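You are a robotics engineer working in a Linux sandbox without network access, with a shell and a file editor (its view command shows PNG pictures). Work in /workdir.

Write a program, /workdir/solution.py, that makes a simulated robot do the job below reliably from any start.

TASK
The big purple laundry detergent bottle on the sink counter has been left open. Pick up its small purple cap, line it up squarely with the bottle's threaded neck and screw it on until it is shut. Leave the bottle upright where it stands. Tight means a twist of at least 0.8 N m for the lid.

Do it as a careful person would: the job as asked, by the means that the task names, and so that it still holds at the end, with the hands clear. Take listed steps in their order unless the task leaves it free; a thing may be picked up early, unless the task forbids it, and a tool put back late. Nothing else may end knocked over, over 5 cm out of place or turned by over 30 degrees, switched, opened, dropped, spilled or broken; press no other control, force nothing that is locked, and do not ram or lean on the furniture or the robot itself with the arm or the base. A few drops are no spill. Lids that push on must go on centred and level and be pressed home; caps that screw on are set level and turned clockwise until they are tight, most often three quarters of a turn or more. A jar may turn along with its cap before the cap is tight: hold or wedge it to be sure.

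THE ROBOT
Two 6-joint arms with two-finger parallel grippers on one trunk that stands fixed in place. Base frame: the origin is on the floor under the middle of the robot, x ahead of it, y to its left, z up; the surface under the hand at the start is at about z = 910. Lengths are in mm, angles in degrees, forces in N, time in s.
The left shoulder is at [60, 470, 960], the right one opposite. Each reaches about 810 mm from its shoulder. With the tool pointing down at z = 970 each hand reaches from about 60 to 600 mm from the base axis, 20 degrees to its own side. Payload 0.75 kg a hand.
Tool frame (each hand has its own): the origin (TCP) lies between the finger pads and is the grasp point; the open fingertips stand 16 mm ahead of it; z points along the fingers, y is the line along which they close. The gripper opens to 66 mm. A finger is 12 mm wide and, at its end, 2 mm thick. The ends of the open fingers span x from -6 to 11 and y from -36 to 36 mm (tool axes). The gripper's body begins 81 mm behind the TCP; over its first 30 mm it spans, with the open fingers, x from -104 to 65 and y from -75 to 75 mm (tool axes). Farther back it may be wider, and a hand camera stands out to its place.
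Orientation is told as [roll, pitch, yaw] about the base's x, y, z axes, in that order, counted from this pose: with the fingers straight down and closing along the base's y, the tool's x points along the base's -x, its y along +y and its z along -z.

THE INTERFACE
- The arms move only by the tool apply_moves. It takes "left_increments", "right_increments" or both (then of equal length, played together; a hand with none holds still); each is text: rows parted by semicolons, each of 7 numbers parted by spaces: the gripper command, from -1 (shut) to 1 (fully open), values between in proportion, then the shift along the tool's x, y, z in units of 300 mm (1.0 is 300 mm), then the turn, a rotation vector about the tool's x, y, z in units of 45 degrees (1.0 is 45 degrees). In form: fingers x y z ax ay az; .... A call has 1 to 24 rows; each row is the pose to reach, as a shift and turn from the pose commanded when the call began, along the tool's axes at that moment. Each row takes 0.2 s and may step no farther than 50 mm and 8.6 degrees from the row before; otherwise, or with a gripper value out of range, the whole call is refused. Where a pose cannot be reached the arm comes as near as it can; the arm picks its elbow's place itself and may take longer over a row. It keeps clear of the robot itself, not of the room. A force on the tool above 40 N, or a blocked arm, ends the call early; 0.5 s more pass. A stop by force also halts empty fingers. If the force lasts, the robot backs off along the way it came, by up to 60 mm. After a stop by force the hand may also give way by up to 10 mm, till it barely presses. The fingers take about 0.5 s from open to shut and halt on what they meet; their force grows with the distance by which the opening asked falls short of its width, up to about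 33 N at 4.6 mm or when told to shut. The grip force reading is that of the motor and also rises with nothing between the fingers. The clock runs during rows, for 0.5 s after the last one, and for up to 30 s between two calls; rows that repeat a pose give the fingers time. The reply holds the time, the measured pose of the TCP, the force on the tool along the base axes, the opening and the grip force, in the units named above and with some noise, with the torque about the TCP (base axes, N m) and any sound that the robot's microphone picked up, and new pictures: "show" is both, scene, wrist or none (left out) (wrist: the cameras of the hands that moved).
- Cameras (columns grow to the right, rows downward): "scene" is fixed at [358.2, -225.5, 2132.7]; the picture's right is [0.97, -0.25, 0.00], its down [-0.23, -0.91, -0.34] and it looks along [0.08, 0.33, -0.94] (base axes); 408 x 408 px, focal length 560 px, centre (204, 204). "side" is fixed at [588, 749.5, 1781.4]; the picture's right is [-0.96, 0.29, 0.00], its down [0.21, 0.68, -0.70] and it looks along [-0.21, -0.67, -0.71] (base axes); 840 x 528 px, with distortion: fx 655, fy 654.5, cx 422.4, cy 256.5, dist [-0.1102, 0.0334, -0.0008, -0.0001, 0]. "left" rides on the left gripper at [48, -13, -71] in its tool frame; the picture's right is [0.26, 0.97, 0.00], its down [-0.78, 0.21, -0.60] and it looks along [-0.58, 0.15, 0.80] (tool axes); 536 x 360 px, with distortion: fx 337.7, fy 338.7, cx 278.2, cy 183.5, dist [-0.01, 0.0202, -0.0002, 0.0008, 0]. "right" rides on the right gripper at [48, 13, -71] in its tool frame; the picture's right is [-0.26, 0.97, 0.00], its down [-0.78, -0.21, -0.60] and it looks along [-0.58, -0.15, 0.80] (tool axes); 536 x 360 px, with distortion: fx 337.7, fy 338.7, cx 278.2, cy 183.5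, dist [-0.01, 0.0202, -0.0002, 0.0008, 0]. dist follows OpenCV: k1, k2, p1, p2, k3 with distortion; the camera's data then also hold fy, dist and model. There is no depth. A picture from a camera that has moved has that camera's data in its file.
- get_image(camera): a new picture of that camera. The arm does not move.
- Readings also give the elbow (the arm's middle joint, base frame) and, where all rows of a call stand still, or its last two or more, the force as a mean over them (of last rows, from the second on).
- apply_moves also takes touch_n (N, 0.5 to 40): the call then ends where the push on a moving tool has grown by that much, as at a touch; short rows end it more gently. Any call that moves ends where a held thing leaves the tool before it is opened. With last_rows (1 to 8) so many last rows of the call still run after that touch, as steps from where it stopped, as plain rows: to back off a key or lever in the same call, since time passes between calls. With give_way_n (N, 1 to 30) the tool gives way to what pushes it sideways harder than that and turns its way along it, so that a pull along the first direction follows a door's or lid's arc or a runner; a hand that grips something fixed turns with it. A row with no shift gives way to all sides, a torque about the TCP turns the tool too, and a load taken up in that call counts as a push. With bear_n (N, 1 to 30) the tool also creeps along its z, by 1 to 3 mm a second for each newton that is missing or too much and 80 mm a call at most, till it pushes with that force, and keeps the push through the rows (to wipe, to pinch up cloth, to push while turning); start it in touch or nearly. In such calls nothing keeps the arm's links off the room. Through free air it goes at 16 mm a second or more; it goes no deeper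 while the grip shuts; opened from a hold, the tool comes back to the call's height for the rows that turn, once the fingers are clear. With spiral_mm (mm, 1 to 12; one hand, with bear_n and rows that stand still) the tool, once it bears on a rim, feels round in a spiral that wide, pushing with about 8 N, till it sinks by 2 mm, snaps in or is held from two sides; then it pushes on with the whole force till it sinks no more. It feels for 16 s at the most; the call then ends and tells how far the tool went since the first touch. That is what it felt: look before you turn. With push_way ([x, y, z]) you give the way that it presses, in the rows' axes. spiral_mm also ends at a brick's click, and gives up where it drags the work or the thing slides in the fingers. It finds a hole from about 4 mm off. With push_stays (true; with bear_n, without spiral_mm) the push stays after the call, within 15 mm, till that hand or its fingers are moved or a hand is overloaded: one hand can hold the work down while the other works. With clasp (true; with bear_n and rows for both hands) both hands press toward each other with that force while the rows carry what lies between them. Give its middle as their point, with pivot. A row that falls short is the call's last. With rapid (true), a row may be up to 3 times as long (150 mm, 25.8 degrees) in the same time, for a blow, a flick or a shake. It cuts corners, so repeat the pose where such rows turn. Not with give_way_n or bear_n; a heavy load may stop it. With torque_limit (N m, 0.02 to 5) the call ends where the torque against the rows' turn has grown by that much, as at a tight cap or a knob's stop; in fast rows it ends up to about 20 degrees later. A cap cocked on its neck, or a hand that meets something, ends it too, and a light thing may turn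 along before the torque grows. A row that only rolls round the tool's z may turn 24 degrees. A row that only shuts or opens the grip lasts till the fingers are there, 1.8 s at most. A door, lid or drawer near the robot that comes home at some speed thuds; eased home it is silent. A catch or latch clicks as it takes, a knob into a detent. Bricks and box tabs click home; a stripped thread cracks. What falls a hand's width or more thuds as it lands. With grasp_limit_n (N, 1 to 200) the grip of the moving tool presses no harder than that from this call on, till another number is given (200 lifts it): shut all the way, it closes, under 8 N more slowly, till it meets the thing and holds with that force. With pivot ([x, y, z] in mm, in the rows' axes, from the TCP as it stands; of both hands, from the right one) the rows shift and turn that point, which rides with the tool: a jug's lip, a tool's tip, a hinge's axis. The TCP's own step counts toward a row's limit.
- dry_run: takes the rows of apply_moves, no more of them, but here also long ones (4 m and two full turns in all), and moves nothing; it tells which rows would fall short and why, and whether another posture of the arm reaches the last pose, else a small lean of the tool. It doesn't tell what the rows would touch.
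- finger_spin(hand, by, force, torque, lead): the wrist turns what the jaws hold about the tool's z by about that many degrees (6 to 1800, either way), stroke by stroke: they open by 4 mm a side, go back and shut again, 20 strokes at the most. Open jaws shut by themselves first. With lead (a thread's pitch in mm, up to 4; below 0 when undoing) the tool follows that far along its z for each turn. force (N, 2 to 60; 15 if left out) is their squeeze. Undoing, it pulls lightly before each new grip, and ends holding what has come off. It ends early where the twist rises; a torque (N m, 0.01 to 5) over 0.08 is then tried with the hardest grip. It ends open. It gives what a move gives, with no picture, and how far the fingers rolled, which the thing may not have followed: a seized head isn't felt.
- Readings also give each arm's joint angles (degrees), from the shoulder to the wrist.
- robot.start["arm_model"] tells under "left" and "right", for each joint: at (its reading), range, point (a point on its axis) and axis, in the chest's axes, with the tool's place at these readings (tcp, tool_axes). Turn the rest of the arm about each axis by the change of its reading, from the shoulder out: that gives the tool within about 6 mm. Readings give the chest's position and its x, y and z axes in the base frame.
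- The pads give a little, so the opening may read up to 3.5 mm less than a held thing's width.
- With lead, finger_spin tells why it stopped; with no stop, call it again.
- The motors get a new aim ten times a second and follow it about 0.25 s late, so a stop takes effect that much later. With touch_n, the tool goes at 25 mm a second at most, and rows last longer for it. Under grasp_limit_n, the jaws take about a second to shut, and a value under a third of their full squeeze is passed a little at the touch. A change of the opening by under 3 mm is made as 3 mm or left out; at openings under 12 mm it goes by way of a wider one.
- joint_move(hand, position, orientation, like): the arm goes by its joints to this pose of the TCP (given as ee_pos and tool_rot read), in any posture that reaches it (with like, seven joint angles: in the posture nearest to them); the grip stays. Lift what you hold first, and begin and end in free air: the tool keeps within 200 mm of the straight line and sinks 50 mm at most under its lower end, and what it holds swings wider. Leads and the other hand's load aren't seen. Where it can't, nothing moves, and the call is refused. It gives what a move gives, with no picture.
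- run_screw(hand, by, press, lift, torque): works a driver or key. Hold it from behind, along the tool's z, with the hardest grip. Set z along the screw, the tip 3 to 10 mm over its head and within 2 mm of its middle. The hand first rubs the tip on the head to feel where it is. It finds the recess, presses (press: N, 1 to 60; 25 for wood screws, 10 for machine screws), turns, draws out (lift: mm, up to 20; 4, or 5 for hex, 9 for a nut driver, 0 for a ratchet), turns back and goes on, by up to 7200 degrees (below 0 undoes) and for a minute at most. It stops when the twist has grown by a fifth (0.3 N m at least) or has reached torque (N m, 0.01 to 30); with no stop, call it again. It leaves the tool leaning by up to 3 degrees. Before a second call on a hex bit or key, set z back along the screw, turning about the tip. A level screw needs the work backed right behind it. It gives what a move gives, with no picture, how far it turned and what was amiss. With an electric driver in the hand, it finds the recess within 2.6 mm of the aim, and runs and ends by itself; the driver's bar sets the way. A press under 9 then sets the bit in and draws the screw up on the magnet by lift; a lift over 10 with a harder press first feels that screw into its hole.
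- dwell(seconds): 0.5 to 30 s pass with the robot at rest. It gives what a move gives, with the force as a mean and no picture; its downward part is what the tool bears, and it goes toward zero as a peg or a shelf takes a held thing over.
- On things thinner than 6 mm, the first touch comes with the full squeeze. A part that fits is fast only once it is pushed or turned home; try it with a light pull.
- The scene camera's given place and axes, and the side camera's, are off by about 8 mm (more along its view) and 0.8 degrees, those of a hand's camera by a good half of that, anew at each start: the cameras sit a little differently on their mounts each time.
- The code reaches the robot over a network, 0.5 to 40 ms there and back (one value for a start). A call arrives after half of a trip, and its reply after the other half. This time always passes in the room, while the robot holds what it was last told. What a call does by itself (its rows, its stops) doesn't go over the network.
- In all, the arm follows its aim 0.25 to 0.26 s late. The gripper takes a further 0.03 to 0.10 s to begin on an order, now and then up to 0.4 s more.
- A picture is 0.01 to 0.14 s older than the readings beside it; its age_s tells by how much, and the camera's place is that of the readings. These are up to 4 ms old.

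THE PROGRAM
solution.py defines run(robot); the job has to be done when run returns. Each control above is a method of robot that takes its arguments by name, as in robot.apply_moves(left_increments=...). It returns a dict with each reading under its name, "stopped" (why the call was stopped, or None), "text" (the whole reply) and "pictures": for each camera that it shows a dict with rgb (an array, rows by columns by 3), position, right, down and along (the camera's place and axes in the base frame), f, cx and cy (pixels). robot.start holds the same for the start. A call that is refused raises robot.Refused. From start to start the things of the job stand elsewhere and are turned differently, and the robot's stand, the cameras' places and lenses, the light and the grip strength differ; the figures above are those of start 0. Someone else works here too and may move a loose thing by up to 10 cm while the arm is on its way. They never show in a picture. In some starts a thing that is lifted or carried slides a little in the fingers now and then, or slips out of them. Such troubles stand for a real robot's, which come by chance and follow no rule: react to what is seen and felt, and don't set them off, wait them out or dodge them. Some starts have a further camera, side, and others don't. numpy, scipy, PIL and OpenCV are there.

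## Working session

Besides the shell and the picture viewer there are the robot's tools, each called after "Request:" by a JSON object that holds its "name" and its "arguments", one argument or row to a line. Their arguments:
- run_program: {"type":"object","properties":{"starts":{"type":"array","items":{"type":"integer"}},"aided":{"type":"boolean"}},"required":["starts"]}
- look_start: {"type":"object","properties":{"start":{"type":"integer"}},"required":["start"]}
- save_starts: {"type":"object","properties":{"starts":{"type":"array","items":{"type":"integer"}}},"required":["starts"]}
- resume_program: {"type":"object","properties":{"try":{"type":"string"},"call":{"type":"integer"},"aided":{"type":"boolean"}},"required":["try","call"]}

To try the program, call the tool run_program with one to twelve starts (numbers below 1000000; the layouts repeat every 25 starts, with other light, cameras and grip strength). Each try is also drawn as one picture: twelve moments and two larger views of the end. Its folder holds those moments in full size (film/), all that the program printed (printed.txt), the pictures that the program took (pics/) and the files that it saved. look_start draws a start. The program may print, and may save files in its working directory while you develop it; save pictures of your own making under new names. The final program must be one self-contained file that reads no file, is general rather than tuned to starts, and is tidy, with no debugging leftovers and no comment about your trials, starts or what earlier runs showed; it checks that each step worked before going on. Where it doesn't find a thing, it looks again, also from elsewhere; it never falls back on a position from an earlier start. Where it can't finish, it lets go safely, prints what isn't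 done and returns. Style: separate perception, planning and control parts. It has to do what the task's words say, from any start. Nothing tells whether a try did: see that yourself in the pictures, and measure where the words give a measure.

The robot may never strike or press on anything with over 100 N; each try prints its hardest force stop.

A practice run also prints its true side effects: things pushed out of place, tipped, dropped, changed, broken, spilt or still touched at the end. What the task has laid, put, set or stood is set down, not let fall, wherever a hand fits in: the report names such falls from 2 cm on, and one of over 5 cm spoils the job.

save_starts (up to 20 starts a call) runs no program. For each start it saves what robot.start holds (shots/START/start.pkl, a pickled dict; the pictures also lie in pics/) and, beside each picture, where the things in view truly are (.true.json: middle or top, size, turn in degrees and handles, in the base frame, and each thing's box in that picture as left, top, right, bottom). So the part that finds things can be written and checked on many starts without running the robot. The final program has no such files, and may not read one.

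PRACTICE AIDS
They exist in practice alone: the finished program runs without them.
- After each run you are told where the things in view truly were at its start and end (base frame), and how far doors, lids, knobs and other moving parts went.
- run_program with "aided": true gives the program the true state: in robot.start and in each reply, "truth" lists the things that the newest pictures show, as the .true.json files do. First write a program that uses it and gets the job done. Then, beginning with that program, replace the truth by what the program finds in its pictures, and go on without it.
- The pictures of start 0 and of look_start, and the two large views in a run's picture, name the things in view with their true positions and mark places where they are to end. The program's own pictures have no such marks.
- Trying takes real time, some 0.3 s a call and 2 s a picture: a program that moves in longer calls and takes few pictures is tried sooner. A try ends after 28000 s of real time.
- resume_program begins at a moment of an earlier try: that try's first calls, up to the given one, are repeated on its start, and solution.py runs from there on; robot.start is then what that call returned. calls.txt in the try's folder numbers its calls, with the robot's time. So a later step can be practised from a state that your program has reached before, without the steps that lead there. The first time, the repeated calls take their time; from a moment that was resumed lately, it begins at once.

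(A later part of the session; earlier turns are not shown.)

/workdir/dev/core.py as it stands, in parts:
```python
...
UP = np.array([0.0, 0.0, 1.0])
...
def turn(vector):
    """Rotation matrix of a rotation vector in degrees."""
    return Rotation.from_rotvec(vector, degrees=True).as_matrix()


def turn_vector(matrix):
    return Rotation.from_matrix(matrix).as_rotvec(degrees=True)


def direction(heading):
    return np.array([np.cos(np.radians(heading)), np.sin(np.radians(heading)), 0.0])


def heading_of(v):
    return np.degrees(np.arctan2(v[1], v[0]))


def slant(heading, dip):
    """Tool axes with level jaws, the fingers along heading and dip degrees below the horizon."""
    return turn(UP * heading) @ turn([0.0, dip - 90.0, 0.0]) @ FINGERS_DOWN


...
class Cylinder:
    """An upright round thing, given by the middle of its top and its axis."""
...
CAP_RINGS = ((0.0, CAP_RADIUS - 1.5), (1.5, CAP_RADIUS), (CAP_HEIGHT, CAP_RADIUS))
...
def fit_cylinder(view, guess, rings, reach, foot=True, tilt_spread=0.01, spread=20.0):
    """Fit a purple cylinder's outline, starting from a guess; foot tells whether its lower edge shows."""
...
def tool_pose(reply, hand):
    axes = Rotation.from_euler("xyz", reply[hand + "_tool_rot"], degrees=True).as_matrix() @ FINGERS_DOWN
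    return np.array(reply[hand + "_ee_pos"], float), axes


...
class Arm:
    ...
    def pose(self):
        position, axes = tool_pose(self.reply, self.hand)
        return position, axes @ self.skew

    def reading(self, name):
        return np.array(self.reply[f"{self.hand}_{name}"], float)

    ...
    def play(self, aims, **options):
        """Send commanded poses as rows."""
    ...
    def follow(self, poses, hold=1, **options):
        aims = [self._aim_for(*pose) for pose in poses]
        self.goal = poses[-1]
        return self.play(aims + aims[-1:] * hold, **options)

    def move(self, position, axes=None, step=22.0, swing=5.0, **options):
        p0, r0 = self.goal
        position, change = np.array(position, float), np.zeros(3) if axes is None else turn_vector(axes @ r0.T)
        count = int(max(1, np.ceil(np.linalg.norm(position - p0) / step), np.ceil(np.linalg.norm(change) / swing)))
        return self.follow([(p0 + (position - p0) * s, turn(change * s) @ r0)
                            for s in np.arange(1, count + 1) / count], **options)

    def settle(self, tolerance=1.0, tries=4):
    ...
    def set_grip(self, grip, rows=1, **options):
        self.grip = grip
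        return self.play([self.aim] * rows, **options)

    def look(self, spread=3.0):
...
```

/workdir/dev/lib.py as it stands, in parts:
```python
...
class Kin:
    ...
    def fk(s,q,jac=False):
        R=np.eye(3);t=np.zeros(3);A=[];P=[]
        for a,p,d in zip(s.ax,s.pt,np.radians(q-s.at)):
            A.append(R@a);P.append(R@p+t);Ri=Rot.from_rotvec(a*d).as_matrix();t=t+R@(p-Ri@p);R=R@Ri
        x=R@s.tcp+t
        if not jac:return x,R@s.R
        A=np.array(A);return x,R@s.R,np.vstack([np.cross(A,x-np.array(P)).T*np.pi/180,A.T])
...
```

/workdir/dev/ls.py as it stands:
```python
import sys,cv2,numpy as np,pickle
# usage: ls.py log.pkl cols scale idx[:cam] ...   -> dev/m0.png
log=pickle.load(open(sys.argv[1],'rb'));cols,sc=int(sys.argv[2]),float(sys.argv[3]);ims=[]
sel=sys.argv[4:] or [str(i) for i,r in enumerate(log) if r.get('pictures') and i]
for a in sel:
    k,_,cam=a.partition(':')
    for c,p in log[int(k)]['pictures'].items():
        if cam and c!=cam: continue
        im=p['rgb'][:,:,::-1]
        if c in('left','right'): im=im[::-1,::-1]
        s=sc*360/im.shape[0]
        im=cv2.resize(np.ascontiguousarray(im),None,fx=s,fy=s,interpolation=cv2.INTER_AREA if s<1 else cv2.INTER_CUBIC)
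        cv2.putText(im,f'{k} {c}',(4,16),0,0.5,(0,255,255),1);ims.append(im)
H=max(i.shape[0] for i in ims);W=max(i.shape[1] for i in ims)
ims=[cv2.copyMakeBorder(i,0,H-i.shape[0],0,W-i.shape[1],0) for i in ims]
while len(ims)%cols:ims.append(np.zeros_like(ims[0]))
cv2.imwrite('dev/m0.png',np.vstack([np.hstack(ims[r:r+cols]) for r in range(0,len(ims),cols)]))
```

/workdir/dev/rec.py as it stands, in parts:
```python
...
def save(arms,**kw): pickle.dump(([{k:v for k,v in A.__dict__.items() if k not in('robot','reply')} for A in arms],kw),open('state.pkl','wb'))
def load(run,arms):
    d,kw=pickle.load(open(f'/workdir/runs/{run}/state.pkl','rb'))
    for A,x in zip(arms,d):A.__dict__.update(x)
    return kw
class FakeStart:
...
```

```bash
cd /workdir && tail -1 runs/010_start0/calls.txt; cat > solution.py <<'E'
import sys,os
sys.path.insert(0,'/workdir/dev')
from core import *
import rec,lib,pickle
def fit(v,g,rings,r=30,**k): return fit_cylinder(v,fit_cylinder(v,g,rings,r,**k),rings,8,**k)
@rec.wrap
def run(robot):
    F=rec.FakeStart('008_start0');L=Arm(F,'left');R=Arm(F,'right');S=rec.load('010_start0',(L,R))
    for A in(L,R):A.robot=robot;A.reply=robot.start
    N=lambda:len(robot.log)-1
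    def tr():
        r=robot.get_image(camera='right')
    L.set_grip(1)
    c=S['c'].copy();c[2]=1183
    def see():
        v=L.look();cap=fit(v,Cylinder([c[0],c[1],1190]),CAP_RINGS[:2]+((30,29),),20,foot=False);print(N(),'cap',cap.top,cap.seen,cap.error,L.doubt,'rel',turn(-UP*heading_of(L.pose()[1][:,2]))@(cap.top-L.pose()[0]))
    for h in(-70,-50,-30,-10,10,-10,-30,-50,-70):
        L.move(c-direction(h)*12,slant(h,27),swing=4);L.settle();see()
    rec.save((L,R),**S)
E
```

```text
140 140.3 s get_image
```

Request:
{"name": "resume_program", "arguments": {
  "try": "010_start0",
  "call": 140,
  "aided": true
}}

```text
start 0: the program ran to its end; ended at 181 s after 37 calls; force stops 0; side effects: none; picture: runs/011_start0/film.png
truly, at the start (base frame, mm): laundry detergent middle [541.0, 192.0, 1051.0], turned -33.0 degrees; dish cloth middle [530.0, -640.0, 911.0], its own corners [[709.0, -767.0, 911.0], [660.0, -471.0, 911.0], [359.0, -515.0, 911.0], [411.0, -814.0, 911.0]], 100% lying open; dinner plate middle [510.0, -250.0, 920.0], turned 90.0 degrees
truly, at the end (base frame, mm): laundry detergent middle [550.0, 183.0, 1051.0], turned -22.0 degrees; lid middle [550.0, 183.0, 1179.0], turned 111.0 degrees; sponge middle [450.0, 20.0, 926.0]; dinner plate middle [510.0, -250.0, 920.0], turned 90.0 degrees; mug middle [758.0, -66.0, 958.0], turned 130.0 degrees; tap spout middle [789.0, 545.0, 1182.0], turned to 0.0 degrees (shut 0.0, open 60.0)
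truly, parts that move: tap spout turns from 0 (shut) to 60 (open) degrees: 0 at the start, 0 to 0 on the way, 0 at the end
```

```bash
cd /workdir && d=$(ls -d runs/* | tail -1); echo $d; grep -B2 -E "^[0-9]+ cap" $d/out.txt | grep -v '^--' | cut -c1-170; python dev/ls.py $d/log.pkl 3 1
```

```text
runs/011_start0
#7 t147 l n1 p[544.2, 208.5, 1186.1] ypr[-71.   29.7  -0.5] F[ 3 -4 -4] T[-0.03, -0.14, 0.09] g66.0/0 q[ 13  17  62  52  69 -63] show=wrist 
   TRUE lau [543, 192, 1052] y-33 t0 lid [543, 193, 1179] y92 t0
7 cap [ 546.2  193.7 1200.8] 0.19166666666666668 0.30326949963376093 0.1354809057670779 rel [14.4 -3.6 14.7]
#13 t153 l n1 p[541.3, 206.7, 1183.7] ypr[-53.   26.3  -0.9] F[16 -6  7] T[0.16, 0.37, -0.28] g66.0/0 q[ 18   7  79  47  46 -53] show=wrist 
   TRUE lau [546, 187, 1051] y-28 t0 lid [546, 187, 1179] y98 t0
13 cap [ 551.1  187.1 1199.4] 0.575 0.5589967665843104 0.1945544137192448 rel [21.3 -4.8 15.7]
#19 t159 l n1 p[538.9, 205.0, 1185.0] ypr[-32.1  27.6  -0.7] F[ 4 -1 -3] T[-0.02, 0.05, -0.07] g66.0/0 q[27  2 84  9 32 -9] show=wrist 
   TRUE lau [550, 183, 1051] y-23 t0 lid [550, 183, 1179] y109 t0
19 cap [ 558.4  187.6 1194.1] 0.7166666666666667 0.28528305541107046 0.23787736739592955 rel [25.7 -4.7  9.1]
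#23 t164 l n1 p[538.3, 200.2, 1182.8] ypr[-10.6  29.2  -0.5] F[-12  10  -8] T[-0.19, -0.29, -0.26] g66.0/0 q[ 38   6  79 -35  43  42] show=wrist 
   TRUE lau [550, 183, 1051] y-23 t0 lid [550, 183, 1179] y111 t0
23 cap [ 559.7  193.9 1194. ] 0.575 0.37864053866535896 0.2508534458190139 rel [22.3 -1.7 11.2]
#24 t166 l n7 p[537.9, 195.6, 1182.9] ypr[11.  29.6  0.8] F[-11  15 -10] T[-0.23, -0.11, -0.33] g66.0/0 q[ 45  16  64 -52  67  62]  
#25 t166 l n1 p[537.9, 195.5, 1183.0] ypr[11.  29.6  0.8] F[-11  14  -8] T[-0.22, -0.17, -0.39] g66.0/0 q[ 45  16  64 -52  67  62] show=wrist 
25 cap [ 558.1  196.2 1194.4] 0.7416666666666667 0.22269930898800866 0.19674700718291055 rel [20.  -2.7 11.4]
#28 t170 l n2 p[537.5, 200.4, 1183.4] ypr[-8.6 29.3  1.2] F[ 14 -13   7] T[0.26, 0.26, 0.3] g66.0/0 q[ 39   6  78 -39  46  44]  
#29 t171 l n1 p[537.4, 200.5, 1183.5] ypr[-8.6 29.3  1.2] F[ 13 -12   6] T[0.25, 0.2, 0.29] g66.0/0 q[ 39   6  78 -39  46  44] show=wrist 
29 cap [ 559.6  194.6 1193.8] 0.5416666666666666 0.4603986813096961 0.24355914465996448 rel [22.9 -2.3 10.3]
#30 t173 l n7 p[538.9, 204.0, 1182.2] ypr[-29.1  29.7   0.4] F[ 14 -10   6] T[0.01, 0.14, -0.02] g66.0/0 q[29  3 82  0 34  0]  
#31 t173 l n1 p[538.8, 204.4, 1182.7] ypr[-29.1  29.6   0.6] F[11 -6  4] T[-0.06, 0.09, -0.02] g66.0/0 q[29  3 82  0 34  0] show=wrist 
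31 cap [ 558.5  188.8 1193.7] 0.75 0.22788983454829206 0.2394167086581409 rel [24.7 -4.5 11. ]
#34 t177 l n1 p[541.0, 207.5, 1182.7] ypr[-50.5  29.4  -0.4] F[-15   4  -8] T[-0.15, -0.25, 0.18] g66.0/0 q[ 19   7  78  39  46 -46] show=wrist 
   TRUE lau [550, 183, 1051] y-22 t0 lid [550, 183, 1179] y111 t0
34 cap [ 554.9  183.3 1198.4] 0.6416666666666667 0.680079637982977 0.2195665214838816 rel [27.3 -5.8 15.7]
#36 t180 l n2 p[546.0, 209.7, 1183.3] ypr[-71.8  28.3  -1.1] F[-18   2  -9] T[0.04, -0.23, 0.4] g66.0/0 q[ 12  17  63  55  69 -65]  
#37 t181 l n1 p[546.0, 209.7, 1183.4] ypr[-71.8  28.3  -1.1] F[-18   2  -9] T[0.0, -0.24, 0.35] g66.0/0 q[ 12  17  63  55  69 -65] show=wrist 
37 cap [ 552.4  182.9 1202.7] 0.6833333333333333 0.6884780660872234 0.11872951904755591 rel [27.3 -3.4 19.3]
```

View /workdir/dev/m0.png

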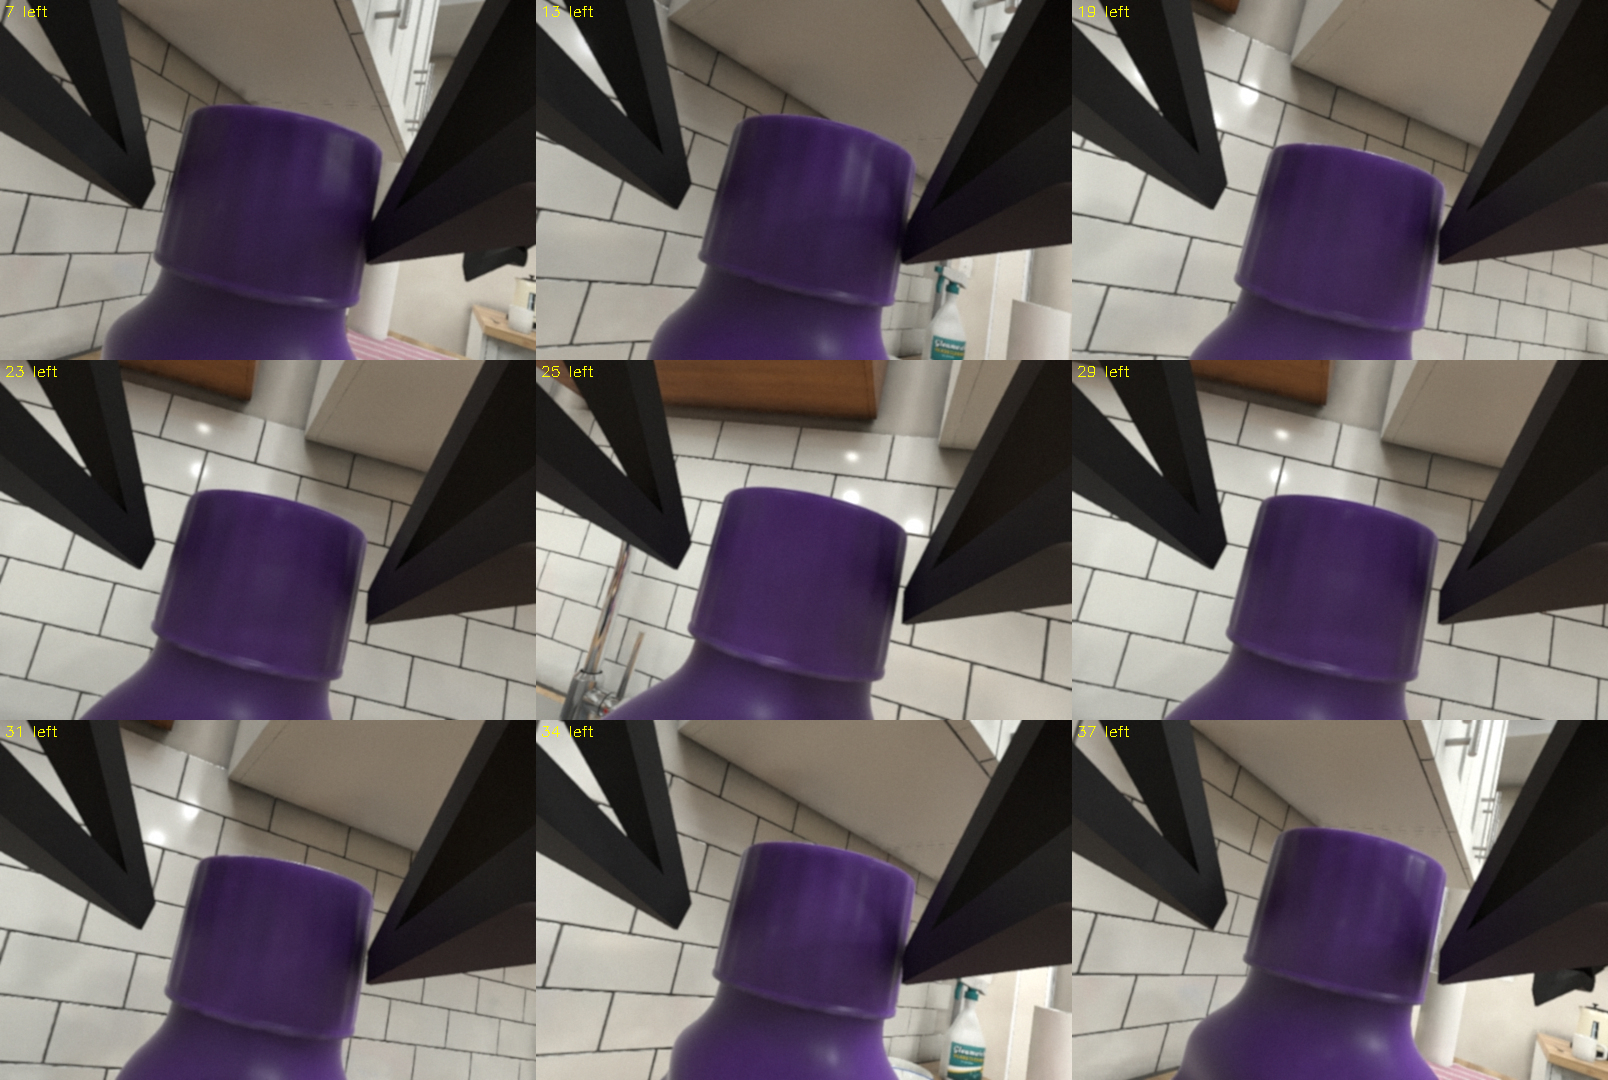

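```bash
cd /workdir
cat > solution.py <<'E'
import sys,os
sys.path.insert(0,'/workdir/dev')
from core import *
import rec,lib,pickle
def fit(v,g,rings,r=30,**k): return fit_cylinder(v,fit_cylinder(v,g,rings,r,**k),rings,8,**k)
@rec.wrap
def run(robot):
    F=rec.FakeStart('008_start0');L=Arm(F,'left');R=Arm(F,'right');S=rec.load('010_start0',(L,R))
    for A in(L,R):A.robot=robot;A.reply=robot.start
    N=lambda:len(robot.log)-1
    def tr():
        r=robot.get_image(camera='right')
    L.move(L.goal[0]+UP*16);L.set_grip(1)
    L.move(L.goal[0]-direction(-70)*45)
    cap=Cylinder([548,200,1197])
    def see():
        nonlocal cap
        v=L.look();cap=fit(v,cap,CAP_RINGS[:2]+((30,29),),20,foot=False);print(N(),'cap',cap.top,round(cap.seen,2),'rel',turn(-UP*heading_of(L.pose()[1][:,2]))@(cap.top-L.pose()[0]))
    h0,h1,dip=5,-65,27
    for k in range(5):
        h=heading_of(L.goal[1][:,2])
        L.follow([(cap.top-UP*16-direction(a)*60,slant(a,dip)) for a in np.linspace(h,h0,18)]);see()
        L.move(cap.top-UP*16-direction(h0)*25,slant(h0,dip),step=10);L.settle();see()
        L.move(cap.top-UP*16,slant(h0,dip),step=8);L.settle();see()
        L.set_grip(-1);tr();print(N(),'gripped')
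        c=L.pose()[0]
        for j in range(5):
            p,r=L.goal;a=(h1-h0)/5
            L.follow([(p,turn(UP*a*s)@r) for s in np.arange(1,6)/5],hold=0);tr()
        L.set_grip(1);L.move(L.goal[0]-direction(h1)*60,step=15)
    rec.save((L,R),cap=cap,**S)
E
```

```text
(no output)
```

Request:
{"name": "resume_program", "arguments": {
  "try": "010_start0",
  "call": 140,
  "aided": true
}}

```text
start 0: the program ran to its end; ended at 268 s after 122 calls; force stops 0; side effects: detergent was pushed out of place; picture: runs/012_start0/film.png
truly, at the start (base frame, mm): laundry detergent middle [541.0, 192.0, 1051.0], turned -33.0 degrees; dish cloth middle [530.0, -640.0, 911.0], its own corners [[709.0, -767.0, 911.0], [660.0, -471.0, 911.0], [359.0, -515.0, 911.0], [411.0, -814.0, 911.0]], 100% lying open; dinner plate middle [510.0, -250.0, 920.0], turned 90.0 degrees
truly, at the end (base frame, mm): laundry detergent middle [482.0, 196.0, 1051.0], turned 131.0 degrees; lid middle [482.0, 196.0, 1177.0], turned 42.0 degrees; sponge middle [450.0, 20.0, 926.0]; tap spout middle [789.0, 545.0, 1182.0], turned to 0.0 degrees (shut 0.0, open 60.0); dinner plate middle [510.0, -250.0, 920.0], turned 90.0 degrees; mug middle [758.0, -66.0, 958.0], turned 130.0 degrees
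truly, parts that move: tap spout turns from 0 (shut) to 60 (open) degrees: 0 at the start, 0 to 0 on the way, 0 at the end; tap lever turns from 0 (shut) to 40 (open) degrees: 0 at the start, 0 to 0 on the way, 0 at the end; candles drawer slides from 0 (shut) to 95 (open) mm: 0 at the start, 0 to 0 on the way, 0 at the end
```

```bash
cd /workdir && d=$(ls -d runs/* | tail -1); echo $d; grep -E "^[^#]|/3[0-9] " $d/out.txt | sed 's/ q\[[^]]*\]//' | cut -c1-150
```

```text
runs/012_start0
#1 t141 l n2 p[537.2, 205.5, 1176.5] ypr[-70.9  25.6   0.6] F[-17   2   2] T[-0.34, -0.53, 0.41] g56.5/32  
   TXT left hand out of reach, approached as far as the arm can: row 1 (row 1: the arm can't take that pose from this posture; short by 0.0 mm and 3.0
   TRUE lau [540, 192, 1051] y-34 t0 lid [540, 192, 1179] y89 t0
5 cap [ 550.8  205.2 1195.4] 0.99 rel [55.9  3.4 32.9]
11 cap [ 549.2  205.2 1194.4] 0.83 rel [23.9  0.1 16.8]
14 cap [ 548.8  204.6 1194.5] 0.7 rel [-0.1 -0.2 15.5]
#15 t160 l n1 p[549.1, 204.5, 1179.1] ypr[ 6.9 29.1  0.9] F[-14  10  -1] T[0.06, -0.2, -0.07] g55.0/33  
   TRUE lau [540, 192, 1052] y-34 t0 lid [540, 192, 1179] y89 t0
16 gripped
#17 t161 l n5 p[551.4, 203.1, 1178.4] ypr[-6.8 28.9  0.4] F[ 17 -17   6] T[0.15, 0.29, 0.4] g55.0/33  
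   TRUE lau [542, 192, 1051] y-36 t0 lid [542, 192, 1179] y76 t0
#19 t163 l n5 p[550.3, 200.4, 1177.9] ypr[-21.1  29.   -0.1] F[ 17 -15   7] T[0.16, 0.52, 0.23] g55.0/33  
   TRUE lau [541, 192, 1052] y-36 t0 lid [541, 192, 1179] y62 t0
#21 t164 l n5 p[547.8, 197.9, 1179.1] ypr[-35.   28.7  -0.7] F[-8  0  0] T[-0.34, -0.12, 0.22] g55.0/33  
   TRUE lau [541, 194, 1051] y-37 t0 lid [541, 194, 1179] y50 t0
#23 t166 l n5 p[546.0, 197.2, 1182.1] ypr[-49.   28.3  -0.9] F[-16  -1  -1] T[-0.5, -0.21, 0.36] g55.0/33  
   TRUE lau [541, 197, 1051] y-38 t0 lid [541, 197, 1179] y37 t0
#25 t167 l n5 p[545.0, 197.6, 1185.2] ypr[-63.2  28.1  -0.8] F[-16   0  -1] T[-0.23, 0.16, 0.44] g54.8/32  
   TRUE lau [542, 198, 1051] y-39 t0 lid [541, 198, 1178] y23 t0
   TRUE lau [542, 199, 1051] y-40 t0 lid [542, 199, 1178] y-4 t0
30 cap [ 551.9  212.6 1194.1] 0.99 rel [62.8  7.6 17. ]
33 cap [ 550.5  212.  1193.4] 0.88 rel [23.1  0.1 15.8]
39 cap [ 550.4  211.8 1193.2] 0.68 rel [-1.5 -0.3 14.1]
#40 t186 l n1 p[550.9, 212.4, 1179.1] ypr[ 6.6 28.9  0.3] F[ 17 -14   7] T[0.11, 0.31, 0.29] g54.2/33  
   TRUE lau [541, 200, 1052] y-40 t0 lid [541, 200, 1178] y-4 t0
41 gripped
#42 t188 l n5 p[550.0, 210.0, 1178.8] ypr[-6.9 28.7 -0. ] F[ 16 -14   8] T[0.18, 0.32, 0.38] g54.2/33  
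   TRUE lau [540, 199, 1052] y-42 t0 lid [539, 199, 1178] y-17 t0
#44 t189 l n5 p[548.7, 206.5, 1177.9] ypr[-21.1  29.2  -0.4] F[ 16 -15   7] T[-0.02, 0.29, 0.21] g54.2/33  
   TRUE lau [539, 199, 1051] y-42 t0 lid [539, 199, 1178] y-30 t0
#46 t191 l n5 p[546.8, 205.1, 1179.2] ypr[-34.9  28.5  -1. ] F[-2 -5  2] T[-0.42, -0.1, 0.23] g54.2/33  
   TRUE lau [539, 203, 1051] y-41 t0 lid [539, 203, 1178] y-43 t0
#48 t192 l n5 p[545.5, 205.1, 1182.6] ypr[-49.   28.3  -1.2] F[-15   1   1] T[-0.42, 0.03, 0.36] g54.2/33  
   TRUE lau [540, 206, 1051] y-42 t0 lid [540, 206, 1178] y-56 t0
#50 t194 l n5 p[544.8, 204.9, 1185.2] ypr[-62.9  28.3  -0.9] F[-19   1   0] T[-0.39, 0.14, 0.49] g54.2/33  
   TRUE lau [541, 206, 1051] y-43 t0 lid [541, 206, 1177] y-69 t0
   TRUE lau [542, 206, 1051] y-43 t0 lid [542, 206, 1177] y-104 t0
55 cap [ 552.3  219.8 1192.8] 0.98 rel [62.5  8.1 16.4]
59 cap [ 550.7  219.4 1192.6] 0.86 rel [23.2 -1.  15.5]
65 cap [ 550.5  219.1 1192. ] 0.78 rel [-0.2  0.2 15.5]
#66 t213 l n1 p[549.5, 218.6, 1177.1] ypr[ 6.6 29.2  1. ] F[10 -8  0] T[0.1, 0.14, 0.22] g54.8/33  
   TRUE lau [541, 206, 1052] y-43 t0 lid [541, 206, 1177] y-105 t0
67 gripped
#68 t214 l n5 p[550.8, 216.7, 1176.4] ypr[-6.8 29.4  0.6] F[ 15 -14   4] T[0.26, 0.21, 0.4] g54.8/33  
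   TRUE lau [541, 206, 1051] y-43 t0 lid [541, 206, 1177] y-118 t0
#70 t216 l n5 p[548.8, 212.4, 1176.0] ypr[-21.   29.7  -0.2] F[ 14 -14   5] T[0.14, 0.43, 0.44] g54.8/33  
   TRUE lau [540, 204, 1052] y-48 t0 lid [540, 205, 1177] y-131 t0
#72 t217 l n5 p[544.5, 208.1, 1178.4] ypr[-34.8  28.8  -2.1] F[-13  -2   0] T[-0.45, 0.02, 0.54] g54.8/33  
   TRUE lau [534, 203, 1053] y-60 t2 lid [538, 205, 1178] y-144 t2
#74 t219 l n5 p[543.1, 207.9, 1182.6] ypr[-49.1  28.4  -2. ] F[-17  -1   1] T[-0.57, 0.04, 0.35] g54.8/32  
   TRUE lau [533, 209, 1053] y-72 t2 lid [539, 208, 1178] y-157 t2
#76 t220 l n5 p[545.9, 214.3, 1185.3] ypr[-62.7  28.1  -0.8] F[-18   0   0] T[-0.35, 0.14, 0.64] g54.8/33  
   TRUE lau [540, 218, 1053] y-85 t2 lid [543, 215, 1178] y-170 t2
   TRUE lau [506, 217, 1053] y-106 t2 lid [506, 214, 1178] y169 t2
81 cap [ 515.1  226.9 1193.4] 0.82 rel [23.7  6.2 13.3]
   TRUE lau [507, 217, 1053] y-106 t2 lid [507, 214, 1178] y169 t2
84 cap [ 515.7  227.1 1193.2] 0.78 rel [26.3  0.5 15.3]
87 cap [ 515.3  226.5 1193.4] 0.75 rel [-0.2  0.1 16.1]
#88 t235 l n1 p[515.9, 226.4, 1177.4] ypr[ 6.8 28.8  0.8] F[-10   9   0] T[-0.07, 0.24, -0.07] g55.0/33  
89 gripped
#90 t237 l n5 p[516.5, 225.0, 1176.8] ypr[-6.9 28.7  0.2] F[ 12 -13   4] T[0.31, 0.36, 0.53] g55.0/32  
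   TRUE lau [507, 216, 1053] y-119 t2 lid [507, 213, 1178] y156 t2
#92 t238 l n5 p[515.7, 223.8, 1176.0] ypr[-20.8  28.8  -0.3] F[ 11 -12   6] T[0.21, 0.65, 0.38] g55.0/33  
   TRUE lau [506, 219, 1053] y-132 t2 lid [507, 215, 1178] y143 t2
#94 t240 l n5 p[514.9, 222.9, 1177.7] ypr[-34.8  28.6  -1.1] F[-13   0   0] T[-0.39, -0.09, 0.38] g55.0/34  
   TRUE lau [508, 224, 1053] y-144 t2 lid [508, 219, 1178] y130 t2
#96 t242 l n5 p[515.1, 223.7, 1181.5] ypr[-48.4  28.1  -1.4] F[-13   1   0] T[-0.47, 0.01, 0.62] g55.0/33  
   TRUE lau [510, 228, 1053] y-157 t2 lid [510, 223, 1178] y118 t2
#98 t243 l n5 p[515.6, 225.6, 1183.9] ypr[-62.   27.6  -1.4] F[-14   0   0] T[-0.36, 0.24, 0.64] g54.8/33  
   TRUE lau [513, 229, 1053] y-169 t2 lid [512, 226, 1178] y105 t2
   TRUE lau [513, 228, 1052] y-169 t2 lid [513, 225, 1178] y104 t2
103 cap [ 522.7  238.2 1193.1] 0.98 rel [67.4 10.7 16.5]
105 cap [ 521.6  237.5 1192.9] 0.8 rel [23.3 -1.2 16.2]
108 cap [ 521.8  237.7 1192.8] 0.71 rel [-0.5  0.4 16.3]
#109 t258 l n1 p[522.2, 237.5, 1176.5] ypr[ 6.9 28.7  0.5] F[ 2 -1 -1] T[-0.11, -0.48, -0.42] g55.0/32  
110 gripped
#111 t259 l n5 p[524.1, 236.5, 1175.2] ypr[-6.  28.8 -1.3] F[ 14 -13   5] T[-0.27, 0.26, 0.46] g55.0/33  
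   TRUE lau [515, 225, 1052] y178 t0 lid [514, 225, 1177] y92 t0
#113 t261 l n5 p[521.3, 230.1, 1174.3] ypr[-20.7  29.2  -2.1] F[ 10 -13   3] T[-0.23, 0.39, 0.52] g55.0/33  
   TRUE lau [512, 222, 1052] y164 t0 lid [512, 222, 1177] y78 t0
#115 t262 l n5 p[517.6, 226.2, 1177.8] ypr[-34.4  28.4  -3.5] F[-8 -7  0] T[-0.92, 0.14, 0.53] g55.0/33  
   TRUE lau [509, 220, 1053] y152 t2 lid [510, 224, 1178] y66 t2
#117 t264 l n5 p[515.0, 225.1, 1183.0] ypr[-48.3  27.7  -4.6] F[-15  -6   0] T[-0.88, 0.58, 0.84] g55.0/33  
   TRUE lau [503, 218, 1054] y140 t5 lid [510, 226, 1178] y54 t4
#119 t266 l n5 p[515.4, 225.6, 1187.0] ypr[-61.7  26.8  -5.2] F[-14  -7  -1] T[-0.76, 1.02, 1.03] g55.0/33  
   TRUE lau [500, 216, 1055] y130 t7 lid [512, 227, 1179] y41 t7
```

```bash
cd /workdir && d=runs/012_start0; grep -E "^#(2[5-9]|5[0-4]|7[6-9]|80|9[89]|10[0-2]) " $d/out.txt | cut -c1-170; sed -n '206,208p' $d/calls.txt; cat > solution.py <<'E'
import sys,os
sys.path.insert(0,'/workdir/dev')
from core import *
import rec,lib,pickle
@rec.wrap
def run(robot):
    F=rec.FakeStart('008_start0');L=Arm(F,'left');R=Arm(F,'right');S=rec.load('012_start0',(L,R))
    for A in(L,R):A.robot=robot;A.reply=robot.start
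    N=lambda:len(robot.log)-1
    def tr():
        r=robot.get_image(camera='right')
    L.grip=-1;L.aim=tool_pose(L.reply,'left');L.goal=L.pose();L.trim*=0;L.SHOULDER_LAG=0
    r=L.robot.joint_move
    down=lambda:[float(v) for v in L.aim[1].T@-UP]
    for k in range(2):
        L.play([L.aim]*10,bear_n=25,push_way=down(),push_stays=True);tr()
    for j in range(5):
        p,r=L.goal;a=-14
        L.follow([(p,turn(UP*a*s)@r) for s in np.arange(1,8)/7],hold=0,bear_n=25,push_way=down(),push_stays=True);tr()
    print(robot.log[-2]['text'])
E
```

```text
#25 t167 l n5 p[545.0, 197.6, 1185.2] ypr[-63.2  28.1  -0.8] F[-16   0  -1] T[-0.23, 0.16, 0.44] g54.8/32 q[ 16  13  69  50  59 -59]  
#27 t169 l n1 p[544.7, 197.4, 1185.5] ypr[-63.5  27.9  -0.8] F[ 6 -2  6] T[0.23, 0.12, -0.23] g66.0/0 q[ 16  13  69  51  59 -59]  
#28 t171 l n5 p[526.5, 258.8, 1179.9] ypr[-63.   29.    1.2] F[18 -5  6] T[0.09, -0.24, 0.36] g66.0/0 q[  8   6  79  53  62 -68]  
#29 t175 l n19 p[489.9, 200.2, 1177.0] ypr[ 6.3 28.8  0.4] F[-8 12 -7] T[-0.21, -0.11, -0.38] g66.0/0 q[ 49   5  81 -54  62  67]  
#50 t194 l n5 p[544.8, 204.9, 1185.2] ypr[-62.9  28.3  -0.9] F[-19   1   0] T[-0.39, 0.14, 0.49] g54.2/33 q[ 15  12  70  50  59 -59]  
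#52 t195 l n1 p[548.9, 208.0, 1180.5] ypr[-63.6  28.7   0.5] F[-10   0  -3] T[-0.12, -0.02, 0.22] g66.0/0 q[ 14  13  70  50  59 -61]  
#53 t196 l n5 p[526.4, 266.5, 1177.8] ypr[-63.5  29.    1.2] F[12 -3  0] T[-0.16, -0.27, 0.33] g66.0/0 q[  7   6  80  54  63 -69]  
#54 t200 l n19 p[490.6, 207.0, 1176.3] ypr[ 6.1 28.9  0.3] F[-9 12 -8] T[-0.25, -0.07, -0.4] g66.0/0 q[ 48   4  82 -54  61  67]  
#76 t220 l n5 p[545.9, 214.3, 1185.3] ypr[-62.7  28.1  -0.8] F[-18   0   0] T[-0.35, 0.14, 0.64] g54.8/33 q[ 14  12  71  51  59 -60]  
#78 t221 l n1 p[546.9, 215.0, 1182.6] ypr[-63.5  28.5   0.3] F[-17   1  -7] T[-0.25, -0.14, 0.36] g66.0/1 q[ 14  12  71  51  60 -62]  
#79 t223 l n5 p[521.2, 265.1, 1185.1] ypr[-63.8  28.3   0.9] F[14 -7  7] T[0.03, -0.2, 0.36] g66.0/1 q[  7   5  80  55  64 -69]  
#80 t227 l n19 p[492.0, 218.5, 1180.1] ypr[ 7.1 28.8  0.6] F[-8 15 -6] T[-0.19, -0.1, -0.36] g66.0/1 q[ 47   3  83 -54  61  66]  
#98 t243 l n5 p[515.6, 225.6, 1183.9] ypr[-62.   27.6  -1.4] F[-14   0   0] T[-0.36, 0.24, 0.64] g54.8/33 q[ 13   5  81  53  58 -63]  
#100 t244 l n1 p[517.4, 227.3, 1177.7] ypr[-63.5  28.8   1.1] F[-16   2  -8] T[-0.2, -0.23, 0.32] g65.8/0 q[ 13   6  81  52  58 -66]  
#101 t246 l n5 p[493.2, 281.7, 1179.1] ypr[-63.4  28.6   1.5] F[15 -3  5] T[0.07, -0.23, 0.4] g65.8/0 q[  5  -1  88  56  63 -72]  
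#102 t250 l n19 p[456.5, 221.8, 1176.4] ypr[ 6.7 29.   0.5] F[-7 11 -8] T[-0.23, -0.06, -0.4] g65.8/0 q[ 50  -2  90 -56  63  70]  
206 212.6 s apply_moves
207 212.6 s get_image
208 214.3 s apply_moves
```

Request:
{"name": "resume_program", "arguments": {
  "try": "012_start0",
  "call": 207,
  "aided": true
}}

```text
start 0: the program ran to its end; ended at 226 s after 14 calls; force stops 2, the hardest at 40 N; side effects: detergent was pushed out of place; detergent/cap is still touched; picture: runs/013_start0/film.png
truly, at the start (base frame, mm): laundry detergent middle [541.0, 192.0, 1051.0], turned -33.0 degrees; dish cloth middle [530.0, -640.0, 911.0], its own corners [[709.0, -767.0, 911.0], [660.0, -471.0, 911.0], [359.0, -515.0, 911.0], [411.0, -814.0, 911.0]], 100% lying open; dinner plate middle [510.0, -250.0, 920.0], turned 90.0 degrees
truly, at the end (base frame, mm): laundry detergent middle [510.0, 200.0, 1052.0], turned -74.0 degrees; lid middle [510.0, 200.0, 1177.0], turned -165.0 degrees; sponge middle [450.0, 20.0, 926.0]; dinner plate middle [510.0, -250.0, 920.0], turned 90.0 degrees; mug middle [758.0, -66.0, 958.0], turned 130.0 degrees; tap spout middle [789.0, 545.0, 1182.0], turned to 0.0 degrees (shut 0.0, open 60.0)
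truly, parts that move: tap spout turns from 0 (shut) to 60 (open) degrees: 0 at the start, 0 to 0 on the way, 0 at the end; tap lever turns from 0 (shut) to 40 (open) degrees: 0 at the start, 0 to 0 on the way, 0 at the end; candles drawer slides from 0 (shut) to 95 (open) mm: 0 at the start, 0 to 0 on the way, 0 at the end
```

```bash
cd /workdir && d=$(ls -d runs/* | tail -1); echo $d; sed 's/push_way=.*//' $d/out.txt | cut -c1-250 | head -40
```

```text
runs/013_start0
#1 t215 l n10 p[545.4, 221.9, 1178.5] ypr[ 5.2 23.4 -0.2] F[ 14 -14  29] T[0.56, 0.46, 0.51] g54.8/32 q[ 41   8  80 -58  52  67] bear_n=25 
   TRUE lau [538, 207, 1052] y-44 t1 lid [537, 208, 1178] y-107 t1
#3 t217 l n10 p[545.1, 221.4, 1178.4] ypr[ 4.9 22.7 -0.3] F[-4  4  0] T[0.1, -0.18, 0.04] g54.8/33 q[ 41   8  81 -59  51  68] bear_n=25 
   TRUE lau [537, 206, 1052] y-45 t1 lid [536, 208, 1178] y-107 t1
#5 t219 l n7 p[540.9, 217.5, 1178.5] ypr[-10.4  18.   -0.5] F[ 13 -16  24] T[0.47, 0.21, 0.58] g54.8/32 q[ 36   1  92 -58  29  64] bear_n=25 
   TRUE lau [531, 203, 1052] y-51 t1 lid [530, 204, 1177] y-123 t1
#7 t221 l n7 p[537.3, 212.1, 1175.5] ypr[-25.1  15.9  -0.7] F[ 13 -20  31] T[0.54, 0.38, 0.61] g54.8/33 q[ 30  -1  97 -26  11  27] bear_n=25 
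   TRUE lau [526, 201, 1052] y-55 t0 lid [526, 201, 1177] y-137 t0
#9 t222 l n7 p[534.5, 207.9, 1174.6] ypr[-29.3  15.5  -1.1] F[-3  2 -1] T[-0.21, -0.41, -0.01] g54.8/32 q[29 -2 98  6  9 -5] bear_n=25 
   TRUE lau [526, 201, 1052] y-55 t0 lid [526, 201, 1177] y-140 t0
#11 t224 l n7 p[520.8, 199.3, 1183.8] ypr[-44.2  10.2  -1.2] F[ -2 -11  24] T[0.17, 0.0, 0.91] g54.5/32 q[ 23  -2 100  82  22 -85] bear_n=25 
   TRUE lau [516, 199, 1052] y-66 t0 lid [516, 199, 1177] y-152 t0
#13 t226 l n7 p[514.1, 201.5, 1186.6] ypr[-57.7   8.2  -1. ] F[-25  -4  29] T[0.13, 0.37, 1.25] g54.5/32 q[ 16   1  97  87  41 -92] bear_n=25 
   TRUE lau [510, 200, 1052] y-74 t0 lid [510, 200, 1177] y-165 t0
t: 225.8
left_ee_pos: [514.1, 201.5, 1186.6]
left_tool_rot: [-6.6, -81.7, -51.2]
left_force: [-25.1, -3.7, 28.8]
left_still pressing with: 25
left_torque: [0.13, 0.37, 1.25]
left_finger_gap: 54.5
left_grip_force: 32.4
left_joint angles: [16.2, 1.4, 0.0, 96.9, 86.9, 41.3, -92.3]
left_elbow: [123.9, 451.0, 1257.9]
right_ee_pos: [447.8, 58.8, 1178.9]
right_tool_rot: [-4.7, -61.6, 58.6]
right_force: [1.5, 2.7, 2.4]
right_torque: [-0.02, 0.03, 0.02]
right_finger_gap: 66.0
right_grip_force: 0.1
right_joint angles: [53.9, 26.9, 0.0, 49.0, -0.7, 42.4, -1.8]
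right_elbow: [171.0, -317.1, 1201.0]
left joints allow a turn about the tool's z of: [80.0, -270.0]
chest position: [-0.6, -0.3, 960.1]
chest axes: [[1.0, 0.0, 0.0007], [0.0, 1.0, 0.0004], [-0.0007, -0.0004, 1.0]]
stops so far: 2, the hardest at 40 N
```

```bash
cd /workdir
python - <<'E'
import json,glob,numpy as np
for s in range(25):
    T={}
    for f in glob.glob(f'shots/{s}/pics/*.true.json'):
        d=json.load(open(f)); d=d if isinstance(d,list) else d.get('things',d)
        for t in d: T[t['name']]=t
    b=T['laundry detergent'];c=np.array(b['centre'][:2]);
    vr=c-[60,-470];vl=c-[60,470];hr=np.degrees(np.arctan2(vr[1],vr[0]))
    print(s,c,'yaw',b['yaw'],'DL %.0f hl %.0f DR %.0f hr %.0f'%(np.linalg.norm(vl),np.degrees(np.arctan2(vl[1],vl[0])),np.linalg.norm(vr),hr),'handle rel. to right-facing %.0f'%((b['yaw']-(hr+180)+180)%360-180), 'plate',T.get('dinner plate',{}).get('centre'))
E
```

```text
0 [541. 192.] yaw -33.0 DL 556 hl -30 DR 818 hr 54 handle rel. to right-facing 93 plate [510.0, -250.0, 920.0]
1 [572.  76.] yaw 172.0 DL 646 hl -38 DR 749 hr 47 handle rel. to right-facing -55 plate [460.0, -300.0, 920.0]
2 [416. 144.] yaw -33.0 DL 483 hl -42 DR 710 hr 60 handle rel. to right-facing 87 plate [460.0, -300.0, 920.0]
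3 [614. 172.] yaw 2.0 DL 629 hl -28 DR 848 hr 49 handle rel. to right-facing 133 plate [460.0, -250.0, 920.0]
4 [667. 181.] yaw 128.0 DL 672 hl -25 DR 890 hr 47 handle rel. to right-facing -99 plate [510.0, -200.0, 920.0]
5 [502. 111.] yaw 37.0 DL 569 hl -39 DR 730 hr 53 handle rel. to right-facing 164 plate [460.0, -350.0, 920.0]
6 [637. 147.] yaw 117.0 DL 661 hl -29 DR 845 hr 47 handle rel. to right-facing -110 plate [460.0, -300.0, 920.0]
7 [624. 170.] yaw 139.0 DL 639 hl -28 DR 853 hr 49 handle rel. to right-facing -90 plate [510.0, -200.0, 920.0]
8 [530. 129.] yaw 172.0 DL 581 hl -36 DR 761 hr 52 handle rel. to right-facing -60 plate [460.0, -300.0, 920.0]
9 [586. 117.] yaw -5.0 DL 633 hl -34 DR 788 hr 48 handle rel. to right-facing 127 plate [460.0, -250.0, 920.0]
10 [620. 150.] yaw -118.0 DL 645 hl -30 DR 835 hr 48 handle rel. to right-facing 14 plate [460.0, -250.0, 920.0]
11 [469.   0.] yaw -56.0 DL 623 hl -49 DR 623 hr 49 handle rel. to right-facing 75 plate [460.0, -450.0, 920.0]
12 [528. 143.] yaw 109.0 DL 571 hl -35 DR 771 hr 53 handle rel. to right-facing -124 plate [460.0, -200.0, 920.0]
13 [568. 209.] yaw -37.0 DL 571 hl -27 DR 848 hr 53 handle rel. to right-facing 90 plate [460.0, -250.0, 920.0]
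14 [601. 119.] yaw 56.0 DL 645 hl -33 DR 800 hr 47 handle rel. to right-facing -171 plate [460.0, -250.0, 920.0]
15 [546.  68.] yaw -158.0 DL 631 hl -40 DR 725 hr 48 handle rel. to right-facing -26 plate [460.0, -350.0, 920.0]
16 [564. 210.] yaw -156.0 DL 567 hl -27 DR 846 hr 53 handle rel. to right-facing -29 plate [460.0, -250.0, 920.0]
17 [637. 208.] yaw 2.0 DL 634 hl -24 DR 890 hr 50 handle rel. to right-facing 132 plate [460.0, -250.0, 920.0]
18 [535. 273.] yaw -169.0 DL 514 hl -23 DR 882 hr 57 handle rel. to right-facing -46 plate [460.0, -200.0, 920.0]
19 [587. 225.] yaw -13.0 DL 581 hl -25 DR 872 hr 53 handle rel. to right-facing 114 plate [460.0, -250.0, 920.0]
20 [430. 152.] yaw 111.0 DL 488 hl -41 DR 724 hr 59 handle rel. to right-facing -128 plate [460.0, -300.0, 920.0]
21 [589. 217.] yaw 25.0 DL 586 hl -26 DR 867 hr 52 handle rel. to right-facing 153 plate [510.0, -200.0, 920.0]
22 [532. 204.] yaw 26.0 DL 542 hl -29 DR 823 hr 55 handle rel. to right-facing 151 plate [460.0, -250.0, 920.0]
23 [587. 133.] yaw -59.0 DL 626 hl -33 DR 801 hr 49 handle rel. to right-facing 72 plate [460.0, -300.0, 920.0]
24 [660. 189.] yaw 149.0 DL 663 hl -25 DR 891 hr 48 handle rel. to right-facing -79 plate [460.0, -200.0, 920.0]
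```

```bash
cd /workdir && sed -n 60,90p dev/lib.py; cat > solution.py <<'E'
import sys,os
sys.path.insert(0,'/workdir/dev')
from core import *
import rec,lib,pickle
@rec.wrap
def run(robot):
    F=rec.FakeStart('008_start0');L=Arm(F,'left');R=Arm(F,'right');S=rec.load('012_start0',(L,R))
    for A in(L,R):A.robot=robot;A.reply=robot.start
    N=lambda:len(robot.log)-1
    K=lib.Kin(F.start,'left');D=[]
    def tr():
        q=L.reading('joint angles')[K.IDX];x,r,J=K.fk(q,True);p,a=tool_pose(L.reply,'left')
        dq=np.linalg.solve(J,np.r_[L.aim[0]-p,turn_vector(L.aim[1]@a.T)])
        tau=-(J[:3].T*180/np.pi/1000@L.reading('force')+J[3:].T@L.reading('torque'))
        print('  dq',np.round(dq,2).tolist(),'tau',np.round(tau,2).tolist());D.append((dq,tau))
        r=robot.get_image(camera='right')
    L.grip=-1;L.trim*=0;L.SHOULDER_LAG=0
    r=robot.joint_move(hand='left',position=L.reply['left_ee_pos'],orientation=L.reply['left_tool_rot']);L.reply=r
    L.aim=tool_pose(L.reply,'left');L.goal=L.pose();tr()
    for dz in(10,10,10,10,10,-10,-10,-10,-10,-10,-10,-10,-10,-10,10,10,10,10):
        L.move(L.goal[0]+UP*dz,step=3,hold=2);tr()
    pickle.dump(D,open('D.pkl','wb'))
E
```

```text
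        for i in range(30):
            x,Rx,J=s.fk(q,True);e=np.r_[p-x,Rot.from_matrix(R@Rx.T).as_rotvec(degrees=True)]
            if abs(e).max()<1e-3:break
            d=np.linalg.solve(J.T@J+1e-4*np.eye(6),J.T@e);q+=d*min(1,15/abs(d).max())
        return q
def Q(r,h): return np.array(r[h+'_joint angles'])[Kin.IDX]
import cv2
def Kmat(p): return np.array([[p['f'],0,p['cx']],[0,p.get('fy',p['f']),p['cy']],[0,0,1]])
def unproj(p,uv):
    n=cv2.undistortPoints(np.asarray(uv,float).reshape(-1,1,2),Kmat(p),p.get('dist'))[:,0];return np.c_[n,np.ones(len(n))]
def camC(p): return Rot.from_matrix(np.array([p['right'],p['down'],p['along']])).as_matrix()
def manhattan(p):
    g=cv2.cvtColor(p['rgb'],cv2.COLOR_RGB2GRAY)
    L=cv2.createLineSegmentDetector().detect(g)[0].reshape(-1,2,2)
    ln=np.linalg.norm(L[:,0]-L[:,1],axis=1);L=L[ln>14];ln=ln[ln>14]
    a=unproj(p,L[:,0])@camC(p);b=unproj(p,L[:,1])@camC(p)
    a/=np.linalg.norm(a,axis=1)[:,None];b/=np.linalg.norm(b,axis=1)[:,None]
    n=np.cross(a,b);n/=np.linalg.norm(n,axis=1)[:,None];mid=(a+b)/2
    E=Rot.identity()
    for sc in (6,4,3,2,1.5,1,1,.7,.7,.7):
        N=E.apply(n);M=E.apply(mid);lev=np.sqrt(np.clip(1-M**2,.05,1));r=np.degrees(N/lev);k=abs(r).argmin(1);i=np.arange(len(k));r=r[i,k]
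        w=np.minimum(ln,60)**1.5/300/(1+(r/sc)**2)**2
        J=np.cross(N,np.eye(3)[k])/lev[i,k][:,None]
        H=J.T@(J*w[:,None])+np.eye(3)*.01
        E=Rot.from_rotvec(-np.linalg.solve(H,J.T@(w*r)+.01*E.as_rotvec(degrees=True)),degrees=True)*E
    return E,np.sqrt(np.diag(np.linalg.inv(H)))*.4,np.bincount(k,w,3)
```

Request:
{"name": "resume_program", "arguments": {
  "try": "012_start0",
  "call": 207,
  "aided": true
}}

```text
start 0: the program ran to its end; ended at 244 s after 38 calls; force stops 2, the hardest at 40 N; side effects: detergent/cap is still touched; picture: runs/014_start0/film.png
truly, at the start (base frame, mm): laundry detergent middle [541.0, 192.0, 1051.0], turned -33.0 degrees; dish cloth middle [530.0, -640.0, 911.0], its own corners [[709.0, -767.0, 911.0], [660.0, -471.0, 911.0], [359.0, -515.0, 911.0], [411.0, -814.0, 911.0]], 100% lying open; dinner plate middle [510.0, -250.0, 920.0], turned 90.0 degrees
truly, at the end (base frame, mm): laundry detergent middle [541.0, 203.0, 1052.0], turned -43.0 degrees; lid middle [542.0, 203.0, 1177.0], turned -106.0 degrees; sponge middle [450.0, 20.0, 926.0]; dinner plate middle [510.0, -250.0, 920.0], turned 90.0 degrees; mug middle [758.0, -66.0, 958.0], turned 130.0 degrees; tap spout middle [789.0, 545.0, 1182.0], turned to 0.0 degrees (shut 0.0, open 60.0)
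truly, parts that move: tap spout turns from 0 (shut) to 60 (open) degrees: 0 at the start, 0 to 0 on the way, 0 at the end; candles drawer slides from 0 (shut) to 95 (open) mm: 0 at the start, 0 to 0 on the way, 0 at the end
```

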